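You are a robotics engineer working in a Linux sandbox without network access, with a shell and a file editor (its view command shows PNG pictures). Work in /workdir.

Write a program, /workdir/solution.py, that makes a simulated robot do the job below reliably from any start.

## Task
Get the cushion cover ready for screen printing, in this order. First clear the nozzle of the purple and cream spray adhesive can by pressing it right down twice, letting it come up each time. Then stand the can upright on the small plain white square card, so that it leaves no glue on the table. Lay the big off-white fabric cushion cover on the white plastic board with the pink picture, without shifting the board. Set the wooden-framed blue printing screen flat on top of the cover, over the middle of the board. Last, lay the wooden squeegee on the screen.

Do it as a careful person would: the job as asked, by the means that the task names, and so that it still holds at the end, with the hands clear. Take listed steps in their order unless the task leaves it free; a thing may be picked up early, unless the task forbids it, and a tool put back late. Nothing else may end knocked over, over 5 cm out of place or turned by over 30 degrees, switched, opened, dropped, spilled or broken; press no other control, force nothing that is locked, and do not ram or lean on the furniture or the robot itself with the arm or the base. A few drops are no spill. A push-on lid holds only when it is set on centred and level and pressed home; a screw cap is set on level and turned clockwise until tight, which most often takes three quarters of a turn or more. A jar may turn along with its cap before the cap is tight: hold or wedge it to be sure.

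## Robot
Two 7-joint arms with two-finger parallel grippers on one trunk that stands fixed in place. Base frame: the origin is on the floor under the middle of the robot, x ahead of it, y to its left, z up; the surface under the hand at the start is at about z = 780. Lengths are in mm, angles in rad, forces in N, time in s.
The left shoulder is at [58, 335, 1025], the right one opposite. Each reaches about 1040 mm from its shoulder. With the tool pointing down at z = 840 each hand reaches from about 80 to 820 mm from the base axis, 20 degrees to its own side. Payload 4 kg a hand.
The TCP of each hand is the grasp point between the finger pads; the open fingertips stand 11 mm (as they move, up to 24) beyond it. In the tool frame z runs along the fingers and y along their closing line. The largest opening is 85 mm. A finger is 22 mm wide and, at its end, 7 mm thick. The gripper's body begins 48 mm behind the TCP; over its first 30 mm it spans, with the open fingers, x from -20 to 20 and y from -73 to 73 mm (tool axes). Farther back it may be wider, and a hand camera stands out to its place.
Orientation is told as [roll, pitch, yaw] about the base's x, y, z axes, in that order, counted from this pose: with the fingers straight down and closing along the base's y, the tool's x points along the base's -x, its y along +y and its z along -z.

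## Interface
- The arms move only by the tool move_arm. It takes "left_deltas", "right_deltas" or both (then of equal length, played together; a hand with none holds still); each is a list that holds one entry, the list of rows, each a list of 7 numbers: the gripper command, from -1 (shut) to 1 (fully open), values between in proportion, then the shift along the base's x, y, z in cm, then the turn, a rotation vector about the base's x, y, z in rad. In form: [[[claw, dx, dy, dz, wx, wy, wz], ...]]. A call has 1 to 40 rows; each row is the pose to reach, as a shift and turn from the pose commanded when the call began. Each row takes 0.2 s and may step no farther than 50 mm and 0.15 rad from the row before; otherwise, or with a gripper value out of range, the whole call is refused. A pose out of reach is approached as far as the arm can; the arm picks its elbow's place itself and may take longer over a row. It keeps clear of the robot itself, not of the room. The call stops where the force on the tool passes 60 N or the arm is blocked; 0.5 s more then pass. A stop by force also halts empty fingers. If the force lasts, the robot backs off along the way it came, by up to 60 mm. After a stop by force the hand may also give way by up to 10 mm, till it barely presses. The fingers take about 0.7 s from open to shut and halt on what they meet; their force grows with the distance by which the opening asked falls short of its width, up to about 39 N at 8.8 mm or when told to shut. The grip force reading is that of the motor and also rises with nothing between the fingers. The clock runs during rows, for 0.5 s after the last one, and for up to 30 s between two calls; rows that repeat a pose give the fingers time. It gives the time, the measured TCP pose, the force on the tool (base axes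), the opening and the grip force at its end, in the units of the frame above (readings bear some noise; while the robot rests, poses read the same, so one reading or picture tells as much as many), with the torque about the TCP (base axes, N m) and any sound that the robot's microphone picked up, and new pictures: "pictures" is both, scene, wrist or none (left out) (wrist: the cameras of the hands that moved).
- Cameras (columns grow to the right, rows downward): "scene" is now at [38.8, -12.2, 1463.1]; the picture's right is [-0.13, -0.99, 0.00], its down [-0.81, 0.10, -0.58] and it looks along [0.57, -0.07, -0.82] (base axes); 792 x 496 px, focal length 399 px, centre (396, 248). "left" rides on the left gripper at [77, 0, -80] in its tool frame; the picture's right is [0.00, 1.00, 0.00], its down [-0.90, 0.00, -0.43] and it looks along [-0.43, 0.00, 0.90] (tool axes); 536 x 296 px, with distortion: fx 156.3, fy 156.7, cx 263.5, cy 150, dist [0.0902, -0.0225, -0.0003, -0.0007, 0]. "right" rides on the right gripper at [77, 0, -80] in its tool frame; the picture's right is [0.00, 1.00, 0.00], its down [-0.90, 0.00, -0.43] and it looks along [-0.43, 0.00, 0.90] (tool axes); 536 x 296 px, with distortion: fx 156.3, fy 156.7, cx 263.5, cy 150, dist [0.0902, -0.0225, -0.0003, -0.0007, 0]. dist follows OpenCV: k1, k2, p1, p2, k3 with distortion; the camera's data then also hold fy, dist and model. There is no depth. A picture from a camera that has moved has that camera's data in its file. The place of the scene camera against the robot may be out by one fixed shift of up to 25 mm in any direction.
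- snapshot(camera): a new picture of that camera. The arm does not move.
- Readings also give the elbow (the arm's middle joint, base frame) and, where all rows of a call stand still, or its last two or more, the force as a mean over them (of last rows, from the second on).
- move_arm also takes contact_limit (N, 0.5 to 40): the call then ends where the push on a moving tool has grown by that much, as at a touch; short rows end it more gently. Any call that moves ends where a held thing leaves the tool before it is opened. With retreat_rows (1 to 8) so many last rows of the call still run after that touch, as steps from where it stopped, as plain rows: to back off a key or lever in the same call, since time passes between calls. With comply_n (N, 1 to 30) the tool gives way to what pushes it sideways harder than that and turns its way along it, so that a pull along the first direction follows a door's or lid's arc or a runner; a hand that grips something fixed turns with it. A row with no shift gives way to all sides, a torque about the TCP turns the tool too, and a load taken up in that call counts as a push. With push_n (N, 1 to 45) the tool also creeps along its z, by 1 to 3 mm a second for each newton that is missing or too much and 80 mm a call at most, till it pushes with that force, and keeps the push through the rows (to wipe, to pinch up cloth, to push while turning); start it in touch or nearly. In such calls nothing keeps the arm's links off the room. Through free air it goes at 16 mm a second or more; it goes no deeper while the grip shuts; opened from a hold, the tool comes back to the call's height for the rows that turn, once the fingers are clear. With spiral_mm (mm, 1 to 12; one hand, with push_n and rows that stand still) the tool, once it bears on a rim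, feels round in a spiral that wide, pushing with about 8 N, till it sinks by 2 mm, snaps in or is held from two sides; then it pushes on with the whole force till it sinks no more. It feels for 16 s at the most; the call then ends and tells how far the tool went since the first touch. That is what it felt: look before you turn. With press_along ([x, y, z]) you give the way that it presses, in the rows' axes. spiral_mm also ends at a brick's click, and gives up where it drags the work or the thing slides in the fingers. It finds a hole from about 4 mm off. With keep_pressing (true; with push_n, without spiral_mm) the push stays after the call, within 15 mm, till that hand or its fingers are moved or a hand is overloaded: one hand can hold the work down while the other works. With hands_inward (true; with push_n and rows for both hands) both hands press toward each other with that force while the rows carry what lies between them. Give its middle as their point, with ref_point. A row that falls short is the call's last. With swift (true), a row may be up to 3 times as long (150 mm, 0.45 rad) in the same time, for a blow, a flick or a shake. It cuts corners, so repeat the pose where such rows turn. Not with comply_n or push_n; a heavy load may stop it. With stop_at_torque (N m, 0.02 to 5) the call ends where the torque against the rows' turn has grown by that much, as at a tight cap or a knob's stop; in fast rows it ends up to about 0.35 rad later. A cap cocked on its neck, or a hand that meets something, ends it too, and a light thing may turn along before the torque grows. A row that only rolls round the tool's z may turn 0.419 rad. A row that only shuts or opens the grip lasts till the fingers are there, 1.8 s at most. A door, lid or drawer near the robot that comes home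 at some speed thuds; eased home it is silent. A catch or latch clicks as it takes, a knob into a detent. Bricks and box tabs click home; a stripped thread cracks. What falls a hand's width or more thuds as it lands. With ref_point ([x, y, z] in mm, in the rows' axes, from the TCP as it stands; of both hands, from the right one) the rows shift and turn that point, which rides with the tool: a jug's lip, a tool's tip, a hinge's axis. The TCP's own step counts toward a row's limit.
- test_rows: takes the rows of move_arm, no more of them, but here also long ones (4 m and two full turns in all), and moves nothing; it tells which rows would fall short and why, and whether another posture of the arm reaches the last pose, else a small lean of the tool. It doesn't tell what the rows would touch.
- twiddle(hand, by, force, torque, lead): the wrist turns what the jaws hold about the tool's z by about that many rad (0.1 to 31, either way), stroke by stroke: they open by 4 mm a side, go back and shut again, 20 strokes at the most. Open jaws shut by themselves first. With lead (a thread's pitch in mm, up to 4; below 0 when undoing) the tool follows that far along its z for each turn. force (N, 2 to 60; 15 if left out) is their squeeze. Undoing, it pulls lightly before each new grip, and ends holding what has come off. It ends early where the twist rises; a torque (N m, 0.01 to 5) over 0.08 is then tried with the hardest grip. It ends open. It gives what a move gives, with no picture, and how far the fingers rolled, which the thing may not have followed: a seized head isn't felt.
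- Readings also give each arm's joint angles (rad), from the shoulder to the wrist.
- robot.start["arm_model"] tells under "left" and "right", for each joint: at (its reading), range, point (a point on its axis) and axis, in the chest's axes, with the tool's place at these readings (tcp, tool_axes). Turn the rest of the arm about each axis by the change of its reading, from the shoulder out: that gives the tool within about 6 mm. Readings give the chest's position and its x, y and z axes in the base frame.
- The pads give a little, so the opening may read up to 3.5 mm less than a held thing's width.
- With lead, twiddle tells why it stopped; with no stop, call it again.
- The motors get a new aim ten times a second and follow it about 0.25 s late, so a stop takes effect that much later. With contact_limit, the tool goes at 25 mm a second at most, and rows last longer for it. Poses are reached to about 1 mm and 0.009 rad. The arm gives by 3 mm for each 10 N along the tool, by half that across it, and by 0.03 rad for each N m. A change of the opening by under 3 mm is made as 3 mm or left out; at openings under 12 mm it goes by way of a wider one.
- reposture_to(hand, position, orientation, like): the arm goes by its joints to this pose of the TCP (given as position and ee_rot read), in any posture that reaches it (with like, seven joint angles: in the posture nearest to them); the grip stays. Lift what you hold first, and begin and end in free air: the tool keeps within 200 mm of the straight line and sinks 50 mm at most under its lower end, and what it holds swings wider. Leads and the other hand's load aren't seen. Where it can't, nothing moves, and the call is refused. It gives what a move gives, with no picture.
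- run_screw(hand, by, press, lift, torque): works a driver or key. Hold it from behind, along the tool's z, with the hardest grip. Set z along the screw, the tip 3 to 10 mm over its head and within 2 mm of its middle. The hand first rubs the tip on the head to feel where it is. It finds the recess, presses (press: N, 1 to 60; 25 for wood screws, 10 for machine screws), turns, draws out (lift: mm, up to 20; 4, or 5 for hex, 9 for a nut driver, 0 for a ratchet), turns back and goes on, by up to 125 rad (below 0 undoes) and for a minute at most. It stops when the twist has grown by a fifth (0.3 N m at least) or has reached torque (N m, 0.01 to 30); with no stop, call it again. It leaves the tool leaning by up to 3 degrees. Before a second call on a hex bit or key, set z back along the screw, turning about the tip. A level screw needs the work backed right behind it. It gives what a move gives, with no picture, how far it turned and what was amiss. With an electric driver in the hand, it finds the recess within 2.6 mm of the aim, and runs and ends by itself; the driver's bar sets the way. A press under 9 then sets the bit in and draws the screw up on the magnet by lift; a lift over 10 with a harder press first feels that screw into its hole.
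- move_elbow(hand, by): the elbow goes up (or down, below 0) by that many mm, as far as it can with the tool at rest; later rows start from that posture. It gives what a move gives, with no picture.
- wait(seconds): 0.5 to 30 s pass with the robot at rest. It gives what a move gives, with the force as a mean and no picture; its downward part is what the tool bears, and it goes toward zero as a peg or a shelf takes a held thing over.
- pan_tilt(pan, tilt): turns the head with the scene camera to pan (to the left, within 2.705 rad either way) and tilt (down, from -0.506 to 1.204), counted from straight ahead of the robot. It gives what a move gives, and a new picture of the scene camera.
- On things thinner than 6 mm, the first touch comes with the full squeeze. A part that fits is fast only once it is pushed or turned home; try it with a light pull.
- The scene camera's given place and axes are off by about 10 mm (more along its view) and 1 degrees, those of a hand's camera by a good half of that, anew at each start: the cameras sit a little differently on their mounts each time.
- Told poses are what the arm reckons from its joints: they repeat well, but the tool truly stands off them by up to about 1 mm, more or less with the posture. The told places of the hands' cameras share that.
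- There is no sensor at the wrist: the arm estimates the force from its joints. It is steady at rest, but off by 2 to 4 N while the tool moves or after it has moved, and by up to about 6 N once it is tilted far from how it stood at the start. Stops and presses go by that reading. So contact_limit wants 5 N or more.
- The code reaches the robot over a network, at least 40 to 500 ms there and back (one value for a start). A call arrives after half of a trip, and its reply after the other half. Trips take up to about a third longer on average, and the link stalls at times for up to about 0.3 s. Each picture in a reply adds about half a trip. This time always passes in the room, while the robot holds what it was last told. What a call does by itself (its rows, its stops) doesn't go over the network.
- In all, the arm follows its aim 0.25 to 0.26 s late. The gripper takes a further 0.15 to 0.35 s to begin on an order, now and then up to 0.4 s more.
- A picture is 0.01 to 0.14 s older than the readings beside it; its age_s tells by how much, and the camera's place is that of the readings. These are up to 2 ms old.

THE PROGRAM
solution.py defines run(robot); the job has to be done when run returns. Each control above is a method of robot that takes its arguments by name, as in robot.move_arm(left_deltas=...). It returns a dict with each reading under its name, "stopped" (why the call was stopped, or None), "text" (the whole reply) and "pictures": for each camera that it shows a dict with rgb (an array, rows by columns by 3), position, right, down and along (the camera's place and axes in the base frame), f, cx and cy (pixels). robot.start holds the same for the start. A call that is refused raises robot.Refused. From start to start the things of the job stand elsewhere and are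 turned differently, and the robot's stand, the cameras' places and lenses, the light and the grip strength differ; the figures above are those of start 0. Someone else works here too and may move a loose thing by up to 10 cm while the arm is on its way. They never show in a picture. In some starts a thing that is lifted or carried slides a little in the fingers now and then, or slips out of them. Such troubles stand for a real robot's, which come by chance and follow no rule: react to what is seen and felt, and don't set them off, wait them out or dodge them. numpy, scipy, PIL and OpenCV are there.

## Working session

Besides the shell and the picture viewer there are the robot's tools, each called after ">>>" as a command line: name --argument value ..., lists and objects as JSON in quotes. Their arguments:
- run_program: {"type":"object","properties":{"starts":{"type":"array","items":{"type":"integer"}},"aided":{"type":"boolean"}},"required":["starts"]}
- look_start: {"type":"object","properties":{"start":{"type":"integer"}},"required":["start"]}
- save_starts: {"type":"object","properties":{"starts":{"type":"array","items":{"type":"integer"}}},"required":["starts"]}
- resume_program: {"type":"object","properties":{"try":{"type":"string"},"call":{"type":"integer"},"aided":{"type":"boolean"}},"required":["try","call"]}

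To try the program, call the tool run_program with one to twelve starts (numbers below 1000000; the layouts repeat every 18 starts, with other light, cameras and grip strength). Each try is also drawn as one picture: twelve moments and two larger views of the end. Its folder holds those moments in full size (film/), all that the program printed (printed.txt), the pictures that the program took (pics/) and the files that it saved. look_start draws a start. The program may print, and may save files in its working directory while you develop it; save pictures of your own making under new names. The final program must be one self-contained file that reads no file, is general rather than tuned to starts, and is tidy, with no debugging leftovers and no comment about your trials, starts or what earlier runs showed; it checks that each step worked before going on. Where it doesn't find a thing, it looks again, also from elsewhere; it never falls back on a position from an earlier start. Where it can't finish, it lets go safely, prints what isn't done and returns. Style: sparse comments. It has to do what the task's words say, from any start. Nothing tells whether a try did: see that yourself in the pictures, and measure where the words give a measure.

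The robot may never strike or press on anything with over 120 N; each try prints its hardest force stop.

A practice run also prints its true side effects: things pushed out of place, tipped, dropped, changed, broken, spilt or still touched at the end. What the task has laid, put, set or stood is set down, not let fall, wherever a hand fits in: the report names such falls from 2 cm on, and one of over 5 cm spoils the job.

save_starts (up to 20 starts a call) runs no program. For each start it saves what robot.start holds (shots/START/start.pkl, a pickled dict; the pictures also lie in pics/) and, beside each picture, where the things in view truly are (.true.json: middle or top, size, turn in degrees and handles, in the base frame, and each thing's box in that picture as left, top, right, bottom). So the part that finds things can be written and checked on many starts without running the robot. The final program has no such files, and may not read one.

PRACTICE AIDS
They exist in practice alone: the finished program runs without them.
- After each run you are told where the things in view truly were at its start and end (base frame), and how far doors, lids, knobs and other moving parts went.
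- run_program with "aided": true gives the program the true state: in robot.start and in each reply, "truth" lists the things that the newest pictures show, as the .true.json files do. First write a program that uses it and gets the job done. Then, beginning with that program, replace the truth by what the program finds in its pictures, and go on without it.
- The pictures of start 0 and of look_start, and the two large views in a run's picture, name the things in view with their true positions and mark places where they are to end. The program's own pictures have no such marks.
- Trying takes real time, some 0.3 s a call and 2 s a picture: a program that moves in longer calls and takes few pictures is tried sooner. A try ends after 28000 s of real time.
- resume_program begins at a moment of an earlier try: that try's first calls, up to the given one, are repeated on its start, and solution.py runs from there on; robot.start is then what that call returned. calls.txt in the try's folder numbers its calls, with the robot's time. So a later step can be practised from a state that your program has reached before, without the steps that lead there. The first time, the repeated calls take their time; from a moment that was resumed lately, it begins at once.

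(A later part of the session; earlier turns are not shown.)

```bash
cd /workdir && cat src/h_flat.py src/j_run.py
```

```text
# ---------------------------------------------------------------- the screen and the squeegee

Hold = namedtuple("Hold", "jaw width tip carry places")
Grasp = namedtuple("Grasp", "hand point twist lean")

# The opening to come with, the width held, the fingertips' height, the height carried,
# and the places to hold: point and direction in the thing's own axes, and the torque to be borne.
HOLDS = {
    "screen": Hold(54.0, BAR - 1, 1.5, 38.0, [((0, 135), 0.0, 0), ((0, -135), 0.0, 0),
                                              ((175, 0), np.pi / 2, 8), ((-175, 0), np.pi / 2, 8)]),
    "squeegee": Hold(OPEN, 69.0, 10.5, 38.0, [((0, 10), 0.0, 0)]),
}
HOVER = 115.0


def grasp_pose(name, grasp, thing, lift):
    hold, R = HOLDS[name], tool(thing.yaw + grasp.twist, grasp.lean)
    pad = at(thing.centre + rz(thing.yaw) @ at(grasp.point),
             TABLE + lift + hold.tip + 10 * np.cos(grasp.lean) + 11 * abs(np.sin(grasp.lean)))
    return pad - (tip_length(hold.width) - 10) * R[:, 2], R


def between(name, a, b, s):
    """A fraction s of the way from a to b, bowing out where it would pass close to the robot."""
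    centre, yaw = a.centre + s * (b.centre - a.centre), a.yaw + s * (b.yaw - a.yaw)
    bow = np.clip(FRONT + 25 - outline(centre, yaw, SIZE[name])[:, 0].min(), 0, 500 * min(s, 1 - s))
    return Thing(centre + [bow, 0, 0], yaw)


def fingers_free(eyes, name, grasp, thing):
    """Whether the open fingers come down beside the other raised thing."""
    other = "screen" if name == "squeegee" else "squeegee"
    p, R = grasp_pose(name, grasp, thing, 0)
    tips = np.array([p + 12 * R[:, 2] + s * (HOLDS[name].jaw / 2 + 5) * R[:, 1] for s in (-1, 1)])
    hits = inside(tips, eyes[other], SIZE[other], 12)
    if other == "screen":
        hits &= ~inside(tips, eyes[other], SIZE[other], -BAR - 12)
    return not hits.any()


def path_cost(eyes, name, start, goal):
    """A cost for what the carried thing would pass over or brush on its way."""
    posts = np.array([at(eyes["can"].centre, CAN_RADIUS)] + [at(SHOULDER[hand], 55) for hand in HANDS])
    cost = 0.0
    for s in np.linspace(0.1, 1, 10):
        corners = outline(*between(name, start, goal, s), SIZE[name])
        room = min(distance_to(corners, post) - post[2] for post in posts)
        cost = max(cost, np.inf if room < 8 else max(0.0, 35 - room) / 10)
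        if name == "screen" and apart(corners, outline(*eyes["squeegee"], SIZE["squeegee"])) <= 0:
            cost = max(cost, 4.0)
    return cost


def plan_move(arms, eyes, name, goals, banned):
    """The cheapest grasp, and goal out of (thing, cost), with which one hand can move a flat thing."""
    hold, start, best = HOLDS[name], eyes[name], (np.inf, None, None)
    goals = [(goal, cost + path_cost(eyes, name, start, goal)) for goal, cost in goals]
    obstacles = {hand: np.vstack([arms.obstacles, resting(OTHER[hand])]) for hand in HANDS}

    def rate(grasp, *stages):
        return effort(grasp.hand, [grasp_pose(name, grasp, *stage) for stage in stages], hold.jaw, obstacles[grasp.hand], 930)[0]

    options = []
    for hand, (point, twist, cost), flip, lean in itertools.product(HANDS, hold.places, (0, np.pi), np.arange(-5, 6) * 0.2):
        grasp = Grasp(hand, point, twist + flip, float(lean))
        if grasp not in banned and fingers_free(eyes, name, grasp, start):
            cost, first = cost + 1.5 * abs(lean), rate(grasp, (start, HOVER), (start, 0))
            options += [(cost + extra + first, cost + extra, grasp, goal) for goal, extra in goals if first + extra < np.inf]
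    for bound, cost, grasp, goal in sorted(options, key=lambda option: option[0]):
        if bound >= best[0]:
            break
        if cost + rate(grasp, (goal, 0)) < best[0]:
            stages = [(between(name, start, goal, s), hold.carry) for s in np.linspace(0, 1, 7)]
            cost += rate(grasp, (start, HOVER), (start, 0), *stages, (goal, 0), (goal, HOVER))
            if cost < best[0] and turns_smoothly(grasp.hand, [grasp_pose(name, grasp, *stage) for stage in stages]):
                best = (cost, grasp, goal)
    if best[1] is None:
        raise Stuck(f"no hand can take the {name} where it has to go")
    return best[1:]


def droop(arms, eyes, hand, thing, gripped, pose):
    """How far the held screen has tipped since the view `gripped`, taken at `pose`; large if it is lost."""
    (p0, R0), (p1, R1), now = pose, arms.pose(hand), eyes.view(hand)
    points = grid(thing.centre, (150, 110), 4, TABLE + 2, thing.yaw) - p0
    axis = cross(UP, R0[:, 1] * np.sign(R0[:, 1] @ (thing.centre - at(p0))))
    match, angle = max((likeness(gripped, p0 + points, now, p1 + points @ (R1 @ R0.T @ rotation(a * axis)).T), a)
                       for a in np.arange(0, 0.2, 0.01))
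    return angle if match > 0.4 else 1.0


def holds(arms, hand, name):
    return abs(arms.width(hand) - HOLDS[name].width) < 5


def carry_flat(arms, eyes, name, grasp, goal):
    """Carries the gripped thing by stages; ends early if it slips or sags."""
    hand, hold, start = grasp.hand, HOLDS[name], eyes[name]
    gripped, pose = eyes.view(hand), arms.pose(hand)
    length = max(norm(goal.centre - start.centre), 250 * abs(goal.yaw - start.yaw))
    steps = np.linspace(0, 1, int(length / 20) + 2)
    for part in [steps[:1]] + np.array_split(steps[1:], int(length / 130) + 1):
        poses = [grasp_pose(name, grasp, between(name, start, goal, s), hold.carry) for s in part]
        moved = arms.move({hand: poses}, step=8 if part[0] == 0 else 45, hold=1)
        if not moved or not holds(arms, hand, name):
            return
        if name == "screen" and droop(arms, eyes, hand, start, gripped, pose) > 0.085:
            return


def move_flat(arms, eyes, name, goals, done):
    """Takes a flat thing to one of goals() until done() holds."""
    hold, banned = HOLDS[name], set()
    for _ in range(12):
        grasp, goal = plan_move(arms, eyes, name, goals(), banned)
        hand = grasp.hand
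        arms.rest(OTHER[hand])
        arms.travel(hand, *grasp_pose(name, grasp, eyes[name], HOVER))
        if not eyes.still(name):
            continue
        start, lift = eyes[name], eyes.lift(name, eyes[name].centre)
        stages = [(start, 0)] + [(between(name, start, goal, s), hold.carry) for s in np.linspace(0, 1, 7)] + [(goal, 0)]
        if not arms.reachable(arms.path({hand: [grasp_pose(name, grasp, *stage) for stage in stages]})):
            banned.add(grasp)
            continue
        arms.must({hand: (*grasp_pose(name, grasp, start, lift + 35), hold.jaw)}, step=25, hold=1)
        if not arms.lower(hand, grasp_pose(name, grasp, start, lift)[0][2]):
            arms.shift(hand, 2 * UP)
        arms.grip(hand, 0.0)
        if holds(arms, hand, name):
            carry_flat(arms, eyes, name, grasp, goal)
        set_down = holds(arms, hand, name)
        if arms.width(hand) > 5:
            offset = grasp_pose(name, grasp, Thing(np.zeros(3), goal.yaw), 0)[0]
            arms.lower(hand, offset[2] + eyes.lift(name, at(arms.pose(hand)[0] - offset)))
        arms.grip(hand, hold.jaw)
        arms.shift(hand, HOVER * UP, step=25)
        eyes.look()
        eyes.find(name)
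        if set_down and done():
            return
    raise Stuck(f"the {name} did not get to its place")


def in_the_way(eyes, name, thing):
    """How far a thing reaches into the room that is needed to lay the cover, or to pick up the squeegee for that."""
    corners = outline(*thing, SIZE[name])
    depth = 60 - apart(corners, cover_sweep(eyes))
    if name == "screen" and in_the_way(eyes, "squeegee", eyes["squeegee"]) > 0:
        depth = max(depth, 28 - apart(corners, outline(*eyes["squeegee"], SIZE["squeegee"])))
    return depth


def parking_places(eyes, name):
    """Free places on the table for a thing that is in the way, with costs."""
    start, places = eyes[name], []
    other, turns = ("screen", (0, 0.8, -0.8, 1.57, -1.57)) if name == "squeegee" else ("squeegee", (0,))
    for distance, k, turn in itertools.product(range(30, 480, 25), range(24), turns):
        thing = Thing(start.centre + distance * way(k * np.pi / 12), start.yaw + turn)
        corners = outline(*thing, SIZE[name])
        if in_the_way(eyes, name, thing) < -12 and min(apart(corners, outline(*eyes[n], SIZE[n])) for n in ("card", other)) > 38:
            cost = distance / 100 + 0.4 * abs(turn) + 25 * eyes.clutter(thing, np.add(SIZE[name], 20))
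            cost += max(0.0, 150 - distance_to(corners, eyes["can"].centre)) / 25
            if name == "squeegee":
                cost += max(0.0, 220 - apart(corners, [eyes["screen"].centre, eyes["board"].centre])) / 60
                cost += max(0.0, min(norm(at(thing.centre - s)) for s in SHOULDER.values()) - 670) / 40
            places.append((thing, cost))
    return sorted(places, key=lambda place: place[1])[:40]


def make_room(arms, eyes):
    """Moves aside what lies in the cover's way; False if nothing does."""
    def blocks(name):
        return in_the_way(eyes, name, eyes[name]) > 0

    if not any(map(blocks, HOLDS)):
        return False
    for name in filter(blocks, HOLDS):
        move_flat(arms, eyes, name, lambda: parking_places(eyes, name), lambda: not blocks(name))
    return True


def turns_to(start, target, centre, weight):
    """Goals at a centre in every orientation, those along the target's long side the cheapest."""
    turns = [wrap(target.yaw + k * np.pi / 12 - start.yaw) for k in range(24)]
    return [(Thing(centre, start.yaw + turn), 0.3 * abs(turn) + weight * abs(np.sin(start.yaw + turn - target.yaw)))
            for turn in turns]


def screen_on_board(eyes, slack=0.0):
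    return norm(eyes["screen"].centre - eyes["board"].centre) < 12 + slack


def set_screen(arms, eyes):
    move_flat(arms, eyes, "screen", lambda: turns_to(eyes["screen"], eyes["board"], eyes["board"].centre, 8),
              lambda: screen_on_board(eyes))


def squeegee_on_screen(eyes, slack=0.0):
    return bool(inside(outline(*eyes["squeegee"], SIZE["squeegee"]), eyes["screen"], SIZE["screen"], slack - BAR).all())


def lay_squeegee(arms, eyes):
    move_flat(arms, eyes, "squeegee", lambda: turns_to(eyes["squeegee"], eyes["screen"], eyes["screen"].centre, 0),
              lambda: squeegee_on_screen(eyes))

# ---------------------------------------------------------------- the job

STEPS = {clear_nozzle: "clear the nozzle", stand_can: "stand the can on the card", lay_cover: "lay the cover on the board",
         set_screen: "set the screen on the cover", lay_squeegee: "lay the squeegee on the screen"}


def undone(eyes):
    """The steps whose results no longer hold with the hands away."""
    eyes.review("can", "card", "squeegee", "screen")
    checks = {stand_can: can_on_card, set_screen: screen_on_board, lay_squeegee: squeegee_on_screen}
    return [step for step, check in checks.items() if not check(eyes, slack=10)]


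def let_go(arms):
    """Sets down whatever is held and takes the hands away; False if they are not free to go."""
    try:
        for hand in HANDS:
            if arms.jaw[hand] == 0 and arms.width(hand) > CLOTH:
                arms.lower(hand, arms.pose(hand)[0][2] - 50)
                arms.grip(hand, min(OPEN, arms.width(hand) + 25))
            if arms.pose(hand)[0][2] < NOZZLE_TOP - 30:
                arms.shift(hand, 40 * UP - 90 * arms.pose(hand)[1][:, 2], step=25)
        arms.rest()
    except (Stuck, arms.robot.Refused) as trouble:
        print(f"The hands could not be taken away: {trouble}.")
        return False
    return True


def run(robot):
    arms, todo = Arms(robot), list(STEPS)
    eyes = Eyes(arms)
    for _ in range(4):
        try:
            if not eyes.ready:
                eyes.survey()
            while todo:
                todo[0](arms, eyes)
                del todo[0]
            todo = undone(eyes)
        except (Stuck, robot.Refused) as trouble:
            print(f"Trouble: {trouble}.")
        if not let_go(arms) or not todo:
            break
    if todo:
        print(f"Not done: {'; '.join(STEPS[step] for step in todo)}.")
```

```bash
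cd /workdir && cat src/d_view.py src/e_find.py
```

```text
# ---------------------------------------------------------------- pictures

def ramp(x, low, high):
    return np.clip((x - low) / (high - low), 0, 1).astype(np.float32)


def grid(centre, half, pitch, z, yaw=0.0):
    """Points of a level patch; the first index runs along `yaw`."""
    u, v = (np.arange(-int(h / pitch), int(h / pitch) + 1) * pitch for h in np.broadcast_to(half, 2))
    return at(centre, z) + u[:, None, None] * way(yaw) + v[None, :, None] * way(yaw + np.pi / 2)


def outline(centre, yaw, size):
    """The four corners of a rectangle, counterclockwise."""
    return np.array([at(centre) + i * size[0] / 2 * way(yaw) + j * size[1] / 2 * way(yaw + np.pi / 2)
                     for i, j in ((1, 1), (-1, 1), (-1, -1), (1, -1))])


def distance_to(points, p):
    """From a point to the hull of some points, seen from above; below 0 inside it."""
    hull = cv2.convexHull(np.asarray(points, np.float32)[:, :2].copy())
    return -cv2.pointPolygonTest(hull, (float(p[0]), float(p[1])), True)


def apart(a, b):
    """The gap between the hulls of two sets of points; below 0 where they overlap."""
    return distance_to((np.asarray(a)[:, None] - np.asarray(b)).reshape(-1, 3), (0, 0))


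class Lens:
    """What is learnt about a camera: how it sits on its mount and how it shows white."""

    def __init__(self, name):
        self.name, self.error, self.white = name, np.zeros(6), None


class View:
    def __init__(self, lens, picture, robot):
        self.lens, self.rgb = lens, np.asarray(picture["rgb"], np.float32)
        self.told = np.array(picture["position"], float), np.array([picture[k] for k in ("right", "down", "along")]).T
        self.K = np.array([[picture["f"], 0, picture["cx"]], [0, picture.get("fy", picture["f"]), picture["cy"]], [0, 0, 1]])
        self.dist = np.array(picture.get("dist", np.zeros(5)), float)
        self.robot, self.layers = robot, {}
        self.mask()

    def pose(self, error=None):
        error = self.lens.error if error is None else error
        return self.told[0] + self.told[1] @ error[:3], self.told[1] @ rotation(error[3:] / 1000)

    def rays(self, pixels):
        flat = cv2.undistortPoints(np.asarray(pixels, float).reshape(-1, 1, 2), self.K, self.dist)[:, 0]
        return np.column_stack([flat, np.ones(len(flat))])

    def land(self, rays, z=TABLE, error=None):
        origin, axes = self.pose(error)
        d = rays @ axes.T
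        return origin + d * (z - origin[2]) / d[:, 2:]

    def project(self, points):
        origin, axes = self.pose()
        c = ((points - origin) @ axes).astype(np.float32)
        x, y = (c[..., k] / np.maximum(c[..., 2], 1) for k in (0, 1))
        r2 = x * x + y * y
        bend = 1 + np.minimum(r2, 3.6) * (self.dist[0] + self.dist[1] * np.minimum(r2, 3.6))
        return np.stack([self.K[0, 0] * x * bend + self.K[0, 2], self.K[1, 1] * y * bend + self.K[1, 2]], -1)

    def mask(self, balls=()):
        """Marks the pixels that show the robot or these spheres as of no use."""
        balls = np.vstack([self.robot + [0, 0, 0, 12 if self.lens.name == "scene" else 3], np.reshape(balls, (-1, 4))])
        (h, w), (origin, axes) = self.rgb.shape[:2], self.pose()
        rays = self.rays(np.mgrid[2:w:4, 2:h:4].T)
        rays = rays / np.linalg.norm(rays, axis=1, keepdims=True) @ axes.T
        far = np.linalg.norm(balls[:, :3] - origin, axis=1)
        seen = (far > balls[:, 3] + 30) | (np.arange(len(balls)) >= len(self.robot))
        depth = rays @ (balls[seen, :3] - origin).T
        hit = ((depth > 0) & (far[seen] ** 2 - depth ** 2 < balls[seen, 3] ** 2)).any(1)
        hit = cv2.dilate(hit.reshape(h // 4, w // 4).astype(np.float32), np.ones((3, 3)))
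        self.free = 1 - cv2.resize(hit, (w, h), interpolation=cv2.INTER_NEAREST)
        if self.lens.name != "scene":
            self.free[-22:] = 0

    def sample(self, image, points):
        """The image's values at the points, and a weight that tells how well each is seen."""
        pixels = np.clip(self.project(points), -9999, 9999).astype(np.float32)
        flat = pixels.reshape(-1, pixels.shape[-2], 2)
        values = cv2.remap(image, flat, None, cv2.INTER_LINEAR, borderMode=cv2.BORDER_REPLICATE)
        weight = cv2.remap(self.free, flat, None, cv2.INTER_LINEAR)
        origin, axes = self.pose()
        sharp = np.minimum(self.K[0, 0] / np.maximum((points - origin) @ axes[:, 2], 1), 1.0)
        shape = points.shape[:-1]
        return values.reshape(shape + image.shape[2:]), (weight.reshape(shape) > 0.99) * sharp.astype(np.float32) ** 2


def pattern(view, plane):
    """The fine detail that a view shows on a plane, and where it sees that plane."""
    image, weight = view.sample(view.rgb, plane)
    return cv2.GaussianBlur(image, (0, 0), 0.9) - cv2.GaussianBlur(image, (0, 0), 3.5), weight > 0.015


def bare_table(views, plane):
    """From 0 to 1: how well the views agree that each point of the plane is bare table."""
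    def mean(x):
        return cv2.GaussianBlur(x.sum(2), (0, 0), 3)

    total = count = 0
    for (a, seen_a), (b, seen_b) in itertools.combinations([pattern(view, plane) for view in views], 2):
        total = total + mean(a * b) / np.sqrt((mean(a * a) + 10) * (mean(b * b) + 10)) * (seen_a & seen_b)
        count = count + (seen_a & seen_b)
    return np.where(count > 0, ramp(total / np.maximum(count, 1), 0.3, 0.55), 0.6)


def likeness(a, points_a, b, points_b):
    """Correlation of what two views show at these points."""
    (u, seen_u), (v, seen_v) = a.sample(a.rgb, points_a), b.sample(b.rgb, points_b)
    seen = (seen_u > 0) & (seen_v > 0)
    if seen.sum() < 50:
        return 0.0
    u, v = u[seen] - u[seen].mean(0), v[seen] - v[seen].mean(0)
    return float((u * v).sum() / (norm(u) * norm(v) + 1e-6))


def calibrate(views):
    """Finds the cameras' mounting errors from the table's pattern, which all views must show alike."""
    lenses = list(dict.fromkeys(view.lens for view in views))
    spread = np.concatenate([[15, 15, 20, 15, 15, 15] if lens.name == "scene" else [6, 6, 7, 9, 9, 9] for lens in lenses])
    for pitch, search in ((5.0, 14), (3.0, 5), (2.5, 3)):
        plane = grid((680, 0), (520, 900), pitch, TABLE)
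        maps = [pattern(view, plane) for view in views]
        pairs = []
        for a, b in itertools.combinations(range(len(views)), 2):
            found = np.array(list(matches(maps[a], maps[b], search)))
            if len(found):
                ends = (plane[0, 0] + np.column_stack([found[:, k:k + 2] * pitch, 0 * found[:, 0]]) for k in (0, 2))
                pairs.append([(views[k], views[k].rays(views[k].project(p))) for k, p in zip((a, b), ends)])

        def misfit(x):
            errors = dict(zip(lenses, x.reshape(-1, 6)))
            spots = [[view.land(rays, TABLE, errors[view.lens])[:, :2] for view, rays in pair] for pair in pairs]
            return np.concatenate([(a - b).ravel() / (pitch / 3) for a, b in spots] + [x / spread])

        x = np.concatenate([lens.error for lens in lenses])
        for loss in ("soft_l1", "cauchy"):
            x = least_squares(misfit, x, loss=loss, x_scale=spread, max_nfev=20).x
        for lens, error in zip(lenses, x.reshape(-1, 6)):
            lens.error = error
    return int((np.abs(misfit(x)) < 2).sum() // 2)


def matches(a, b, search, half=13):
    """Yields row and column in a, then in b, of the patches that two maps share."""
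    wide = half + search
    both = cv2.erode((a[1] & b[1]).astype(np.uint8), np.ones((2 * half + 1,) * 2))
    for i in range(wide, both.shape[0] - wide, 2 * half):
        for j in range(wide, both.shape[1] - wide, 2 * half):
            if both[i, j]:
                patch = a[0][i - half:i + half + 1, j - half:j + half + 1]
                fit = cv2.matchTemplate(b[0][i - wide:i + wide + 1, j - wide:j + wide + 1], patch, cv2.TM_CCOEFF_NORMED)
                r, c = np.unravel_index(fit.argmax(), fit.shape)
                if fit[r, c] > 0.55 and 0 < r < 2 * search and 0 < c < 2 * search:
                    bends = [2 * fit[r, c] - fit[r - k, c - m] - fit[r + k, c + m] for k, m in ((1, 0), (0, 1), (1, 1), (1, -1))]
                    if min(bends) > 0.04:
                        yield (i, j, i + r - search + (fit[r + 1, c] - fit[r - 1, c]) / (2 * bends[0]),
                               j + c - search + (fit[r, c + 1] - fit[r, c - 1]) / (2 * bends[1]))

# ---------------------------------------------------------------- finding things

Thing = namedtuple("Thing", "centre yaw")
Patch = namedtuple("Patch", "colour size height inside around side", defaults=(0.0,))

COLOURS = {
    "white": lambda r, g, b, low, high: ramp(low, 0.55, 0.75) * ramp(high - low, 0.24, 0.14),
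    "pink": lambda r, g, b, low, high: ramp(r - g, 0.05, 0.15) * ramp(b - g, 0.0, 0.06) * ramp(r, 0.6, 0.75),
    "paper": lambda r, g, b, low, high: ramp(r, 0.6, 0.78) * ramp(b, 0.55, 0.72),
    "blue": lambda r, g, b, low, high: ramp(b - r, 0.0, 0.35),
    "wood": lambda r, g, b, low, high: ramp(r - b, 0.15, 0.3) * ramp(g - b, 0.08, 0.17),
    "orange": lambda r, g, b, low, high: ramp(r - g, 0.14, 0.4) * ramp(g - b, 0.08, 0.17),
    "purple": lambda r, g, b, low, high: ramp((np.minimum(r, b) - g) / (high + 0.05), 0.0, 0.14) * ramp(high, 0.7, 0.55),
    "cream": lambda r, g, b, low, high: ramp(low, 0.35, 0.58) * ramp(high - low, 0.35, 0.25),
}

# Each flat thing: the least match that counts, and patches of colour. The first patch gives the edges.
LOOKS = {
    "board": (0.38, [Patch("paper", SIZE["board"], 2, 1, -0.6), Patch("pink", (200, 180), 2, 0.6, 0)]),
    "cover": (0.45, [Patch("white", SIZE["cover"], 2, 1, -0.5)]),
    "card": (0.45, [Patch("white", SIZE["card"], 1, 1, -1)]),
    "screen": (0.35, [Patch("blue", (275, 193), 2, 1, -0.5), Patch("wood", (340, 260), 12, 0, 0.3)]),
    "squeegee": (0.3, [Patch("orange", (180, 22), 8, 1, -0.6, -35), Patch("wood", (180, 64), 20, 1, -0.2, 10)]),
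}
SYMMETRY = {"board": np.pi, "cover": np.pi / 2, "card": np.pi / 2, "screen": np.pi, "squeegee": 2 * np.pi}


def balance(views):
    """Takes the brightest broad area on the table as each camera's white."""
    for lens in {view.lens for view in views}:
        colours = []
        for view in views:
            if view.lens is lens:
                image, weight = view.sample(view.rgb, grid((650, 0), (450, 750), 10, TABLE))
                colours.append(image[weight > 0])
        colours = np.vstack(colours)
        lens.white = np.median(colours[colours.min(1) >= np.percentile(colours.min(1), 85)], axis=0)


def layer(view, colour):
    if colour not in view.layers:
        image = view.rgb / view.lens.white
        view.layers[colour] = COLOURS[colour](*np.moveaxis(image, 2, 0), image.min(2), image.max(2))
    return view.layers[colour]


def evidence(views, colour, points, bulge=0.0):
    """From -1 (not this colour) over 0 (unseen) to 1, for each point, or `bulge` nearer to each camera."""
    seen = []
    for view in views:
        toward = (view.pose()[0] - points) * [1, 1, 0]
        seen.append(view.sample(layer(view, colour), points + bulge * toward / (np.linalg.norm(toward, axis=-1, keepdims=True) + 1)))
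    return sum((2 * value - 1) * weight for value, weight in seen) / (sum(weight for _, weight in seen) + 1e-6)


def inside(points, thing, size, margin=0.0):
    d = points - thing.centre
    return ((np.abs(d @ way(thing.yaw)) < size[0] / 2 + margin)
            & (np.abs(d @ way(thing.yaw + np.pi / 2)) < size[1] / 2 + margin))


def search(views, name, centre, half, known=(), lift=0.0):
    """The best match of a flat thing's colours, and its score. `known` lists rectangles with a fixed evidence."""
    patches, pitch = LOOKS[name][1], max(4.0, max(SIZE[name]) / 55)
    reach = norm(SIZE[name]) / 2 + 30
    plane, window = grid(centre, np.add(half, reach), pitch, 0), grid((0, 0), reach, pitch, 0)
    maps = [evidence(views, patch.colour, plane + (TABLE + lift + patch.height) * UP) for patch in patches]
    for thing, size, value in known:
        maps[0][inside(plane, thing, size)] = value
    best = (-1.0, None)
    for yaw in np.arange(0, max(SYMMETRY[name], np.pi), np.pi / 36):
        total = 0
        for patch, image in zip(patches, maps):
            spot = Thing(patch.side * way(yaw + np.pi / 2), yaw)
            core = inside(window, spot, patch.size, -3)
            rim = inside(window, spot, patch.size, 22) & ~inside(window, spot, patch.size, 3)
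            kernel = (patch.inside * core / core.sum() + patch.around * rim / rim.sum()).astype(np.float32)
            total = total + cv2.matchTemplate(image, kernel, cv2.TM_CCORR)
        i, j = np.unravel_index(total.argmax(), total.shape)
        score = total[i, j] / sum(abs(patch.inside) + abs(patch.around) for patch in patches)
        if score > best[0]:
            best = (float(score), Thing(plane[i + len(window) // 2, j + len(window) // 2], yaw))
    return best


def edge_points(views, colour, a, b, z, reach):
    """Where the colour ends, near the line from a to b with the colour on its left: points and weights."""
    along = unit(b - a)
    out, count = cross(along, UP), max(2, int(norm(b - a) / 22))
    offsets = np.arange(-reach - 4, reach + 5.0)
    stations = at(a, z) + np.outer((np.arange(count * 5) + 0.5) / (count * 5), b - a)
    points, weights = np.zeros((0, 3)), np.zeros(0)
    for view in views:
        value, weight = (x.reshape(count, 5, -1) for x in view.sample(layer(view, colour), stations[:, None] + offsets[:, None] * out))
        profile = ndimage.gaussian_filter1d(value.mean(1), 1.0)
        fall = profile[:, :-8] - profile[:, 8:]
        near = np.clip(fall - 0.7 * fall.max(1, keepdims=True), 0, None) * (np.abs(np.arange(fall.shape[1]) - fall.argmax(1)[:, None]) < 6)
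        offset = near @ offsets[4:-4] / (near.sum(1) + 1e-9)
        weight = weight.min((1, 2)) * fall.max(1) ** 2
        good = (fall.max(1) > 0.3) & (weight > 0)
        points = np.vstack([points, (stations[2::5] - z * UP + offset[:, None] * out)[good]])
        weights = np.concatenate([weights, weight[good]])
    return points, weights


def sharpen(views, name, thing, lift=0.0, near=None):
    """Fits a flat thing's rectangle to the edges that the pictures show, or to those near a point."""
    patch = LOOKS[name][1][0]
    for reach in (16, 7) if near is None else (30, 14, 7):
        corners = outline(thing.centre + patch.side * way(thing.yaw + np.pi / 2), thing.yaw, patch.size)
        rows = []
        for a, b in zip(corners, np.roll(corners, -1, 0)):
            out = cross(unit(b - a), UP)
            for p, weight in zip(*edge_points(views, patch.colour, a, b, TABLE + lift + patch.height, reach)):
                if near is None or norm(p - near) < 150:
                    rows.append([out[0], out[1], cross(p - thing.centre, out)[2] / 100, (p - a) @ out, weight])
        if len(rows) < 6:
            break
        rows = np.array(rows)
        x = np.zeros(3)
        for scale in (reach, reach / 2, 2.5, 2.5):
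            weight = rows[:, 4] / rows[:, 4].mean() / (1 + ((rows[:, :3] @ x - rows[:, 3]) / scale) ** 2)
            x = np.linalg.solve(rows[:, :3].T * weight @ rows[:, :3] + 0.02 * np.eye(3), rows[:, :3].T * weight @ rows[:, 3])
        thing = Thing(thing.centre + at(x), thing.yaw + x[2] / 100)
    return thing


def can_balls(centre):
    return ball_line(at(centre, TABLE + 20), at(centre, NOZZLE_TOP - 28), 8, CAN_RADIUS + 5)


def search_can(views, centre, half):
    """The place of the standing can by its purple foot and cream body, and the score."""
    plane = grid(centre, half, 5.0, TABLE)
    foot = sum(evidence(views, "purple", plane + z * UP, 30) for z in (12, 30, 48)) / 3
    label = sum(evidence(views, "cream", plane + z * UP, 30) for z in (85, 110, 135, 160)) / 4
    total = cv2.GaussianBlur(0.6 * foot + 0.4 * label, (0, 0), 2.0)
    i, j = np.unravel_index(total.argmax(), total.shape)
    return float(total[i, j]), Thing(at(plane[i, j]), 0.0)


def sharpen_can(views, thing):
    """Fits the can's axis to its outline in the pictures."""
    centre = thing.centre
    for reach in (22, 8):
        offsets, heights = np.arange(-reach - 6, reach + 6.1, 0.5), np.arange(12, 180, 3.0)
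        shifts = grid((0, 0), reach, 0.5, 0)
        total = np.zeros(shifts.shape[:2])
        for view in views:
            sight = at(centre - view.pose()[0])
            for side in (-1, 1):
                out = way(heading(sight) + side * np.arccos(-CAN_RADIUS / max(norm(sight), CAN_RADIUS)))
                points = at(centre, TABLE) + heights[:, None, None] * UP + (CAN_RADIUS + offsets[:, None]) * out
                colour, weight = view.sample(view.rgb / view.lens.white, points)
                colour = ndimage.uniform_filter1d(colour, 5, axis=0)
                step = np.minimum(np.linalg.norm(colour[:, 8:] - colour[:, :-8], axis=2), 0.45)
                profile = (step * np.sqrt(weight.min(1, keepdims=True))).sum(0)
                total += np.interp(shifts @ out, offsets[4:-4], profile)
        total -= 0.002 * total.max() * np.linalg.norm(shifts, axis=2)
        centre = centre + shifts[np.unravel_index(total.argmax(), total.shape)]
    return Thing(centre, 0.0)


def can_skin(centre, facing, foot):
    """Points on the side of the can's upper part that is turned against `facing`."""
    heights = np.arange(150, 236, 1.5)
    radii = np.interp(heights, (183, 200, 213, 219, 236), (CAN_RADIUS, 25, 14, 6, 6))
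    around = np.array([way(facing + np.pi + a) for a in np.linspace(-0.7, 0.7, 15)])
    return at(centre, foot) + heights[:, None, None] * UP + radii[:, None, None] * around
```

```bash
cd /workdir && cat src/f_eyes.py src/g_can.py
```

```text
class Eyes:
    """Keeps track of where the things are."""

    WHOLE_TABLE = ((680, 0), (480, 850))
    LOOKOUTS = (((520, 330, 1100), -1.3, 0.2), ((700, 230, 1200), 0.0, 0.45), ((480, 560, 1150), 0.9, 0.3))

    def __init__(self, arms):
        self.arms = arms
        self.lenses = {name: Lens(name) for name in ("scene", *HANDS)}
        self.things, self.views = {}, []
        self.plane = grid((650, 0), (600, 1150), 5, TABLE)
        self.bare, self.ready = None, False

    def __getitem__(self, name):
        return self.things[name]

    def __setitem__(self, name, thing):
        self.things[name] = thing
        if name == "can":
            self.arms.obstacles = can_balls(thing.centre)

    def view(self, camera):
        return View(self.lenses[camera], self.arms.robot.snapshot(camera=camera)["pictures"][camera], self.arms.whole())

    def look(self):
        self.views = [self.view(camera) for camera in self.lenses]

    def newest(self, camera):
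        return [view for view in self.views if view.lens.name == camera][-1]

    def look_from(self, lookout):
        (x, y, z), twist, lean = lookout
        for hand in sorted(HANDS, key=lambda hand: -abs(self.arms.pose(hand)[0][1])):
            self.arms.travel(hand, np.array([x, y * SIDE[hand], z], float), tool(twist * SIDE[hand], lean))
        views = [self.view(hand) for hand in HANDS]
        self.arms.rest()
        return views

    def survey(self):
        pictures = self.arms.robot.start["pictures"]
        views = [View(self.lenses[hand], pictures[hand], self.arms.whole()) for hand in HANDS if hand in pictures]
        self.arms.now = self.arms.robot.pan_tilt(pan=0.0, tilt=0.9)
        for lookout in self.LOOKOUTS:
            views += self.look_from(lookout)
            self.look()
            if calibrate(views + self.views) > 250:
                break
        else:
            raise Stuck("the cameras do not agree on the table")
        views += self.views
        for view in views:
            view.mask()
        balance(views)
        self.bare = bare_table(views, self.plane)
        for name in ("can", "board", "cover", "card", "screen", "squeegee"):
            self.find(name)
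        for name in SIZE:
            self.bare[inside(self.plane, self[name], SIZE[name], 25)] = 1.0
        self.ready = True

    def lift(self, name, centre):
        """How far above the table a thing lies at this place."""
        under = {"screen": ("board", "cover"), "squeegee": ("board", "cover", "screen")}.get(name, ())
        return sum(2.5 for other in under if other in self.things and inside(centre, self[other], SIZE[other]))

    def spot(self, name):
        """Seeks a thing in the newest pictures, first near where it was; None if they do not show it."""
        old = self.things.get(name)
        for view in self.views:
            view.mask(can_balls(self["can"].centre) if name != "can" and "can" in self.things else ())
        for centre, half in ([(old.centre, 150)] if old else []) + [self.WHOLE_TABLE]:
            thing = self.spot_can(centre, half) if name == "can" else self.spot_flat(name, centre, half)
            if thing:
                self[name] = thing
                return thing
        return None

    def spot_can(self, centre, half):
        score, thing = search_can(self.views, centre, half)
        return sharpen_can(self.views, thing) if score > 0.4 else None

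    def spot_flat(self, name, centre, half):
        others = {"card": {"board": -0.5, "cover": -0.5}, "screen": {"squeegee": 0.0},
                  "cover": {} if "cover" in self.things else {"board": -0.5}}.get(name, {})
        known = [(self[other], SIZE[other], value) for other, value in others.items() if other in self.things]
        score, thing = search(self.views, name, centre, half, known, self.lift(name, at(centre)))
        if score < LOOKS[name][0]:
            return None
        yaw = self.things.get(name, thing).yaw
        thing = Thing(thing.centre, yaw + wrap(thing.yaw - yaw, SYMMETRY[name]))
        return sharpen(self.views, name, thing, self.lift(name, thing.centre))

    def find(self, name):
        """Like spot, but looks again with the arms away, and then from elsewhere."""
        if self.spot(name):
            return self[name]
        self.arms.rest()
        self.look()
        for lookout in self.LOOKOUTS + (None,):
            if self.spot(name):
                return self[name]
            if lookout:
                self.views = self.look_from(lookout) + [self.view(camera) for camera in self.lenses]
        raise Stuck(f"the {name} is not to be seen")

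    def review(self, *names):
        """Finds things anew with the hands away."""
        self.arms.rest()
        self.look()
        for name in names:
            self.find(name)

    def still(self, name, within=12.0):
        """Looks whether a thing still lies where it was."""
        old = self[name]
        self.look()
        new = self.spot(name)
        if new is None:
            self.find(name)
            return False
        return norm(new.centre - old.centre) < within and abs(new.yaw - old.yaw) < 0.08

    def clutter(self, thing, size):
        """The share of a rectangle that is not known to be bare table."""
        cells = np.rint((grid(thing.centre, np.divide(size, 2), 15, TABLE, thing.yaw) - self.plane[0, 0])[..., :2] / 5).astype(int)
        if (cells < 0).any() or (cells >= self.bare.shape).any():
            return 1.0
        return 1 - float(self.bare[cells[..., 0], cells[..., 1]].mean())

# ---------------------------------------------------------------- the can

CAN_GRIP, CAN_CARRY = TABLE + 140, 28.0
STANDOFF = 110.0


def beside(centre, facing, z, back=0.0, lean=1.35):
    """A pose from the side: the TCP `back` short of a vertical axis."""
    return at(centre, z) - back * way(facing), tool(facing, lean)


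def facings(hand, centre):
    """Ways to come at a point, each with a cost."""
    return [(heading(centre - SHOULDER[hand]) + turn, 0.6 * abs(turn)) for turn in np.arange(-6, 7) * 0.3]


def press_poses(centre, facing):
    return [beside(centre, facing, CAN_GRIP + 20, STANDOFF)] + [
        beside(centre, facing, NOZZLE_TOP + z, back, np.pi / 2) for z, back in ((60, STANDOFF), (60, 6), (28, 6))]


def plan_press(can):
    plans = [(cost + effort(hand, press_poses(can, facing), 0, resting(OTHER[hand]), 900)[0], hand, facing)
             for hand in HANDS for facing, cost in facings(hand, can)]
    if min(plans)[0] == np.inf:
        raise Stuck("the nozzle is out of reach")
    return min(plans)[1:]


def clear_nozzle(arms, eyes):
    for _ in range(6):
        if arms.clicks >= 2:
            return
        hand, facing = plan_press(eyes["can"].centre)
        arms.rest(OTHER[hand])
        arms.travel(hand, *press_poses(eyes["can"].centre, facing)[0])
        if not eyes.still("can"):
            continue
        can = eyes["can"].centre
        standoff, back, above, ready = press_poses(can, facing)
        arms.must({hand: [(*back, 0.0), above, ready]}, hold=2)
        eyes.look()
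        if not eyes.spot("can") or norm(eyes["can"].centre - can) < 12:
            for limit in (17, 17, 24, 24):
                arms.move({hand: (at(ready[0], NOZZLE_TOP - 18), ready[1])}, step=4, contact_limit=limit)
                touched = abs(arms.pose(hand)[0][2] - NOZZLE_TOP - 10) < 8
                arms.must({hand: ready}, hold=2)
                if arms.clicks >= 2 or not touched:
                    break
        arms.must({hand: [above, (*back, OPEN), standoff]})
    raise Stuck("the nozzle did not click twice")


def stand_places(eyes):
    """Places on the card with costs: central, but out of the cover's way."""
    card, sweep = eyes["card"], cover_sweep(eyes)
    offsets = [np.zeros(3)] + [r * way(k * np.pi / 6) for r in (15, 28, 42) for k in range(12)]
    return [(offset, (norm(offset) / 30) ** 2 + max(0.0, 110 - distance_to(sweep, card.centre + offset)) / 12)
            for offset in offsets]


def carry_poses(can, facing, place, end_facing):
    between = [beside(can + s * (place - can), facing + s * (end_facing - facing), CAN_GRIP + CAN_CARRY)
               for s in (0.25, 0.5, 0.75)]
    return [beside(can, facing, CAN_GRIP + 20, STANDOFF), beside(can, facing, CAN_GRIP), *between,
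            beside(place, end_facing, CAN_GRIP), beside(place, end_facing, CAN_GRIP + 30, STANDOFF)]


def plan_stand(arms, eyes):
    can, card, places, plans = eyes["can"].centre, eyes["card"].centre, stand_places(eyes), []
    for hand in HANDS:
        other, away = resting(OTHER[hand]), 0.3 * (norm(arms.pose(hand)[0] - at(can, CAN_GRIP)) > 200)

        def rate(facing, offset, end_facing, part=slice(None)):
            return effort(hand, carry_poses(can, facing, card + offset, end_facing)[part], 65, other, 925)[0]

        offset, cost = min(places, key=lambda p: p[1] + max(0.0, norm(at(card + p[0] - SHOULDER[hand])) - 925) / 10)
        starts = sorted((c + rate(f, offset, f, slice(2)), f, c) for f, c in facings(hand, can))[:3]
        ends = sorted((c + rate(f, offset, f, slice(-2, None)), f, c) for f, c in facings(hand, card + offset))[:4]
        plans += [(away + cost + c0 + c1 + rate(f0, offset, f1), hand, f0, tuple(offset), f1)
                  for _, f0, c0 in starts for _, f1, c1 in ends]
    if min(plans)[0] == np.inf:
        raise Stuck("no hand reaches both the can and the card")
    return min(plans)[1:]


def can_on_card(eyes, slack=0.0):
    return bool(inside(eyes["can"].centre, eyes["card"], SIZE["card"], slack - CAN_RADIUS - 18))


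def carry_can(arms, eyes, hand, offset, end_facing):
    """Lifts the gripped can and takes it over the card by stages; ends early if it slides in the fingers."""
    def skin(drop):
        p, R = arms.pose(hand)
        return can_skin(p, heading(R[:, 2]), p[2] - grip_height - drop)

    grip_height = arms.pose(hand)[0][2] - TABLE
    gripped, gripped_skin = eyes.view(hand), skin(0)
    here, facing = at(arms.aim[hand][0]), heading(arms.aim[hand][1][:, 2])
    for _ in range(20):
        moved = arms.move({hand: beside(here, facing, CAN_GRIP + CAN_CARRY)}, step=15, turn=0.08, hold=1)
        eyes.look()
        match, drop = max((likeness(gripped, gripped_skin, eyes.newest(hand), skin(d)), d) for d in range(0, 50, 2))
        foot = arms.pose(hand)[0][2] - grip_height - drop
        if not moved or match < 0.45 or foot < TABLE + 10 or abs(arms.width(hand) - 2 * CAN_RADIUS) > 5:
            return
        eyes["can"] = Thing(here, 0.0)
        eyes.spot("card")
        left = eyes["card"].centre + offset - here
        if norm(left) < 6:
            return
        free = distance_to(outline(*eyes["card"], SIZE["card"]), here) - CAN_RADIUS - 10
        share = min(1.0, max(free, 40.0) / norm(left))
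        here, facing = here + share * left, facing + share * wrap(end_facing - facing)


def stand_can(arms, eyes):
    for _ in range(8):
        hand, facing, offset, end_facing = plan_stand(arms, eyes)
        arms.rest(OTHER[hand])
        arms.travel(hand, *beside(eyes["can"].centre, facing, CAN_GRIP + 20, STANDOFF))
        if not eyes.still("can"):
            continue
        if arms.move({hand: beside(eyes["can"].centre, facing, CAN_GRIP)}, step=25, hold=1):
            arms.grip(hand, 0.0)
            if abs(arms.width(hand) - 2 * CAN_RADIUS) < 5:
                carry_can(arms, eyes, hand, np.array(offset), end_facing)
                arms.lower(hand, CAN_GRIP - 3)
        p, R = arms.pose(hand)
        arms.grip(hand, OPEN)
        arms.must({hand: beside(p, heading(R[:, 2]), CAN_GRIP + 30, STANDOFF)}, step=25)
        eyes["can"] = Thing(at(p), 0.0)
        eyes.review("can", "card")
        if can_on_card(eyes):
            return
    raise Stuck("the can does not stand on the card")
```

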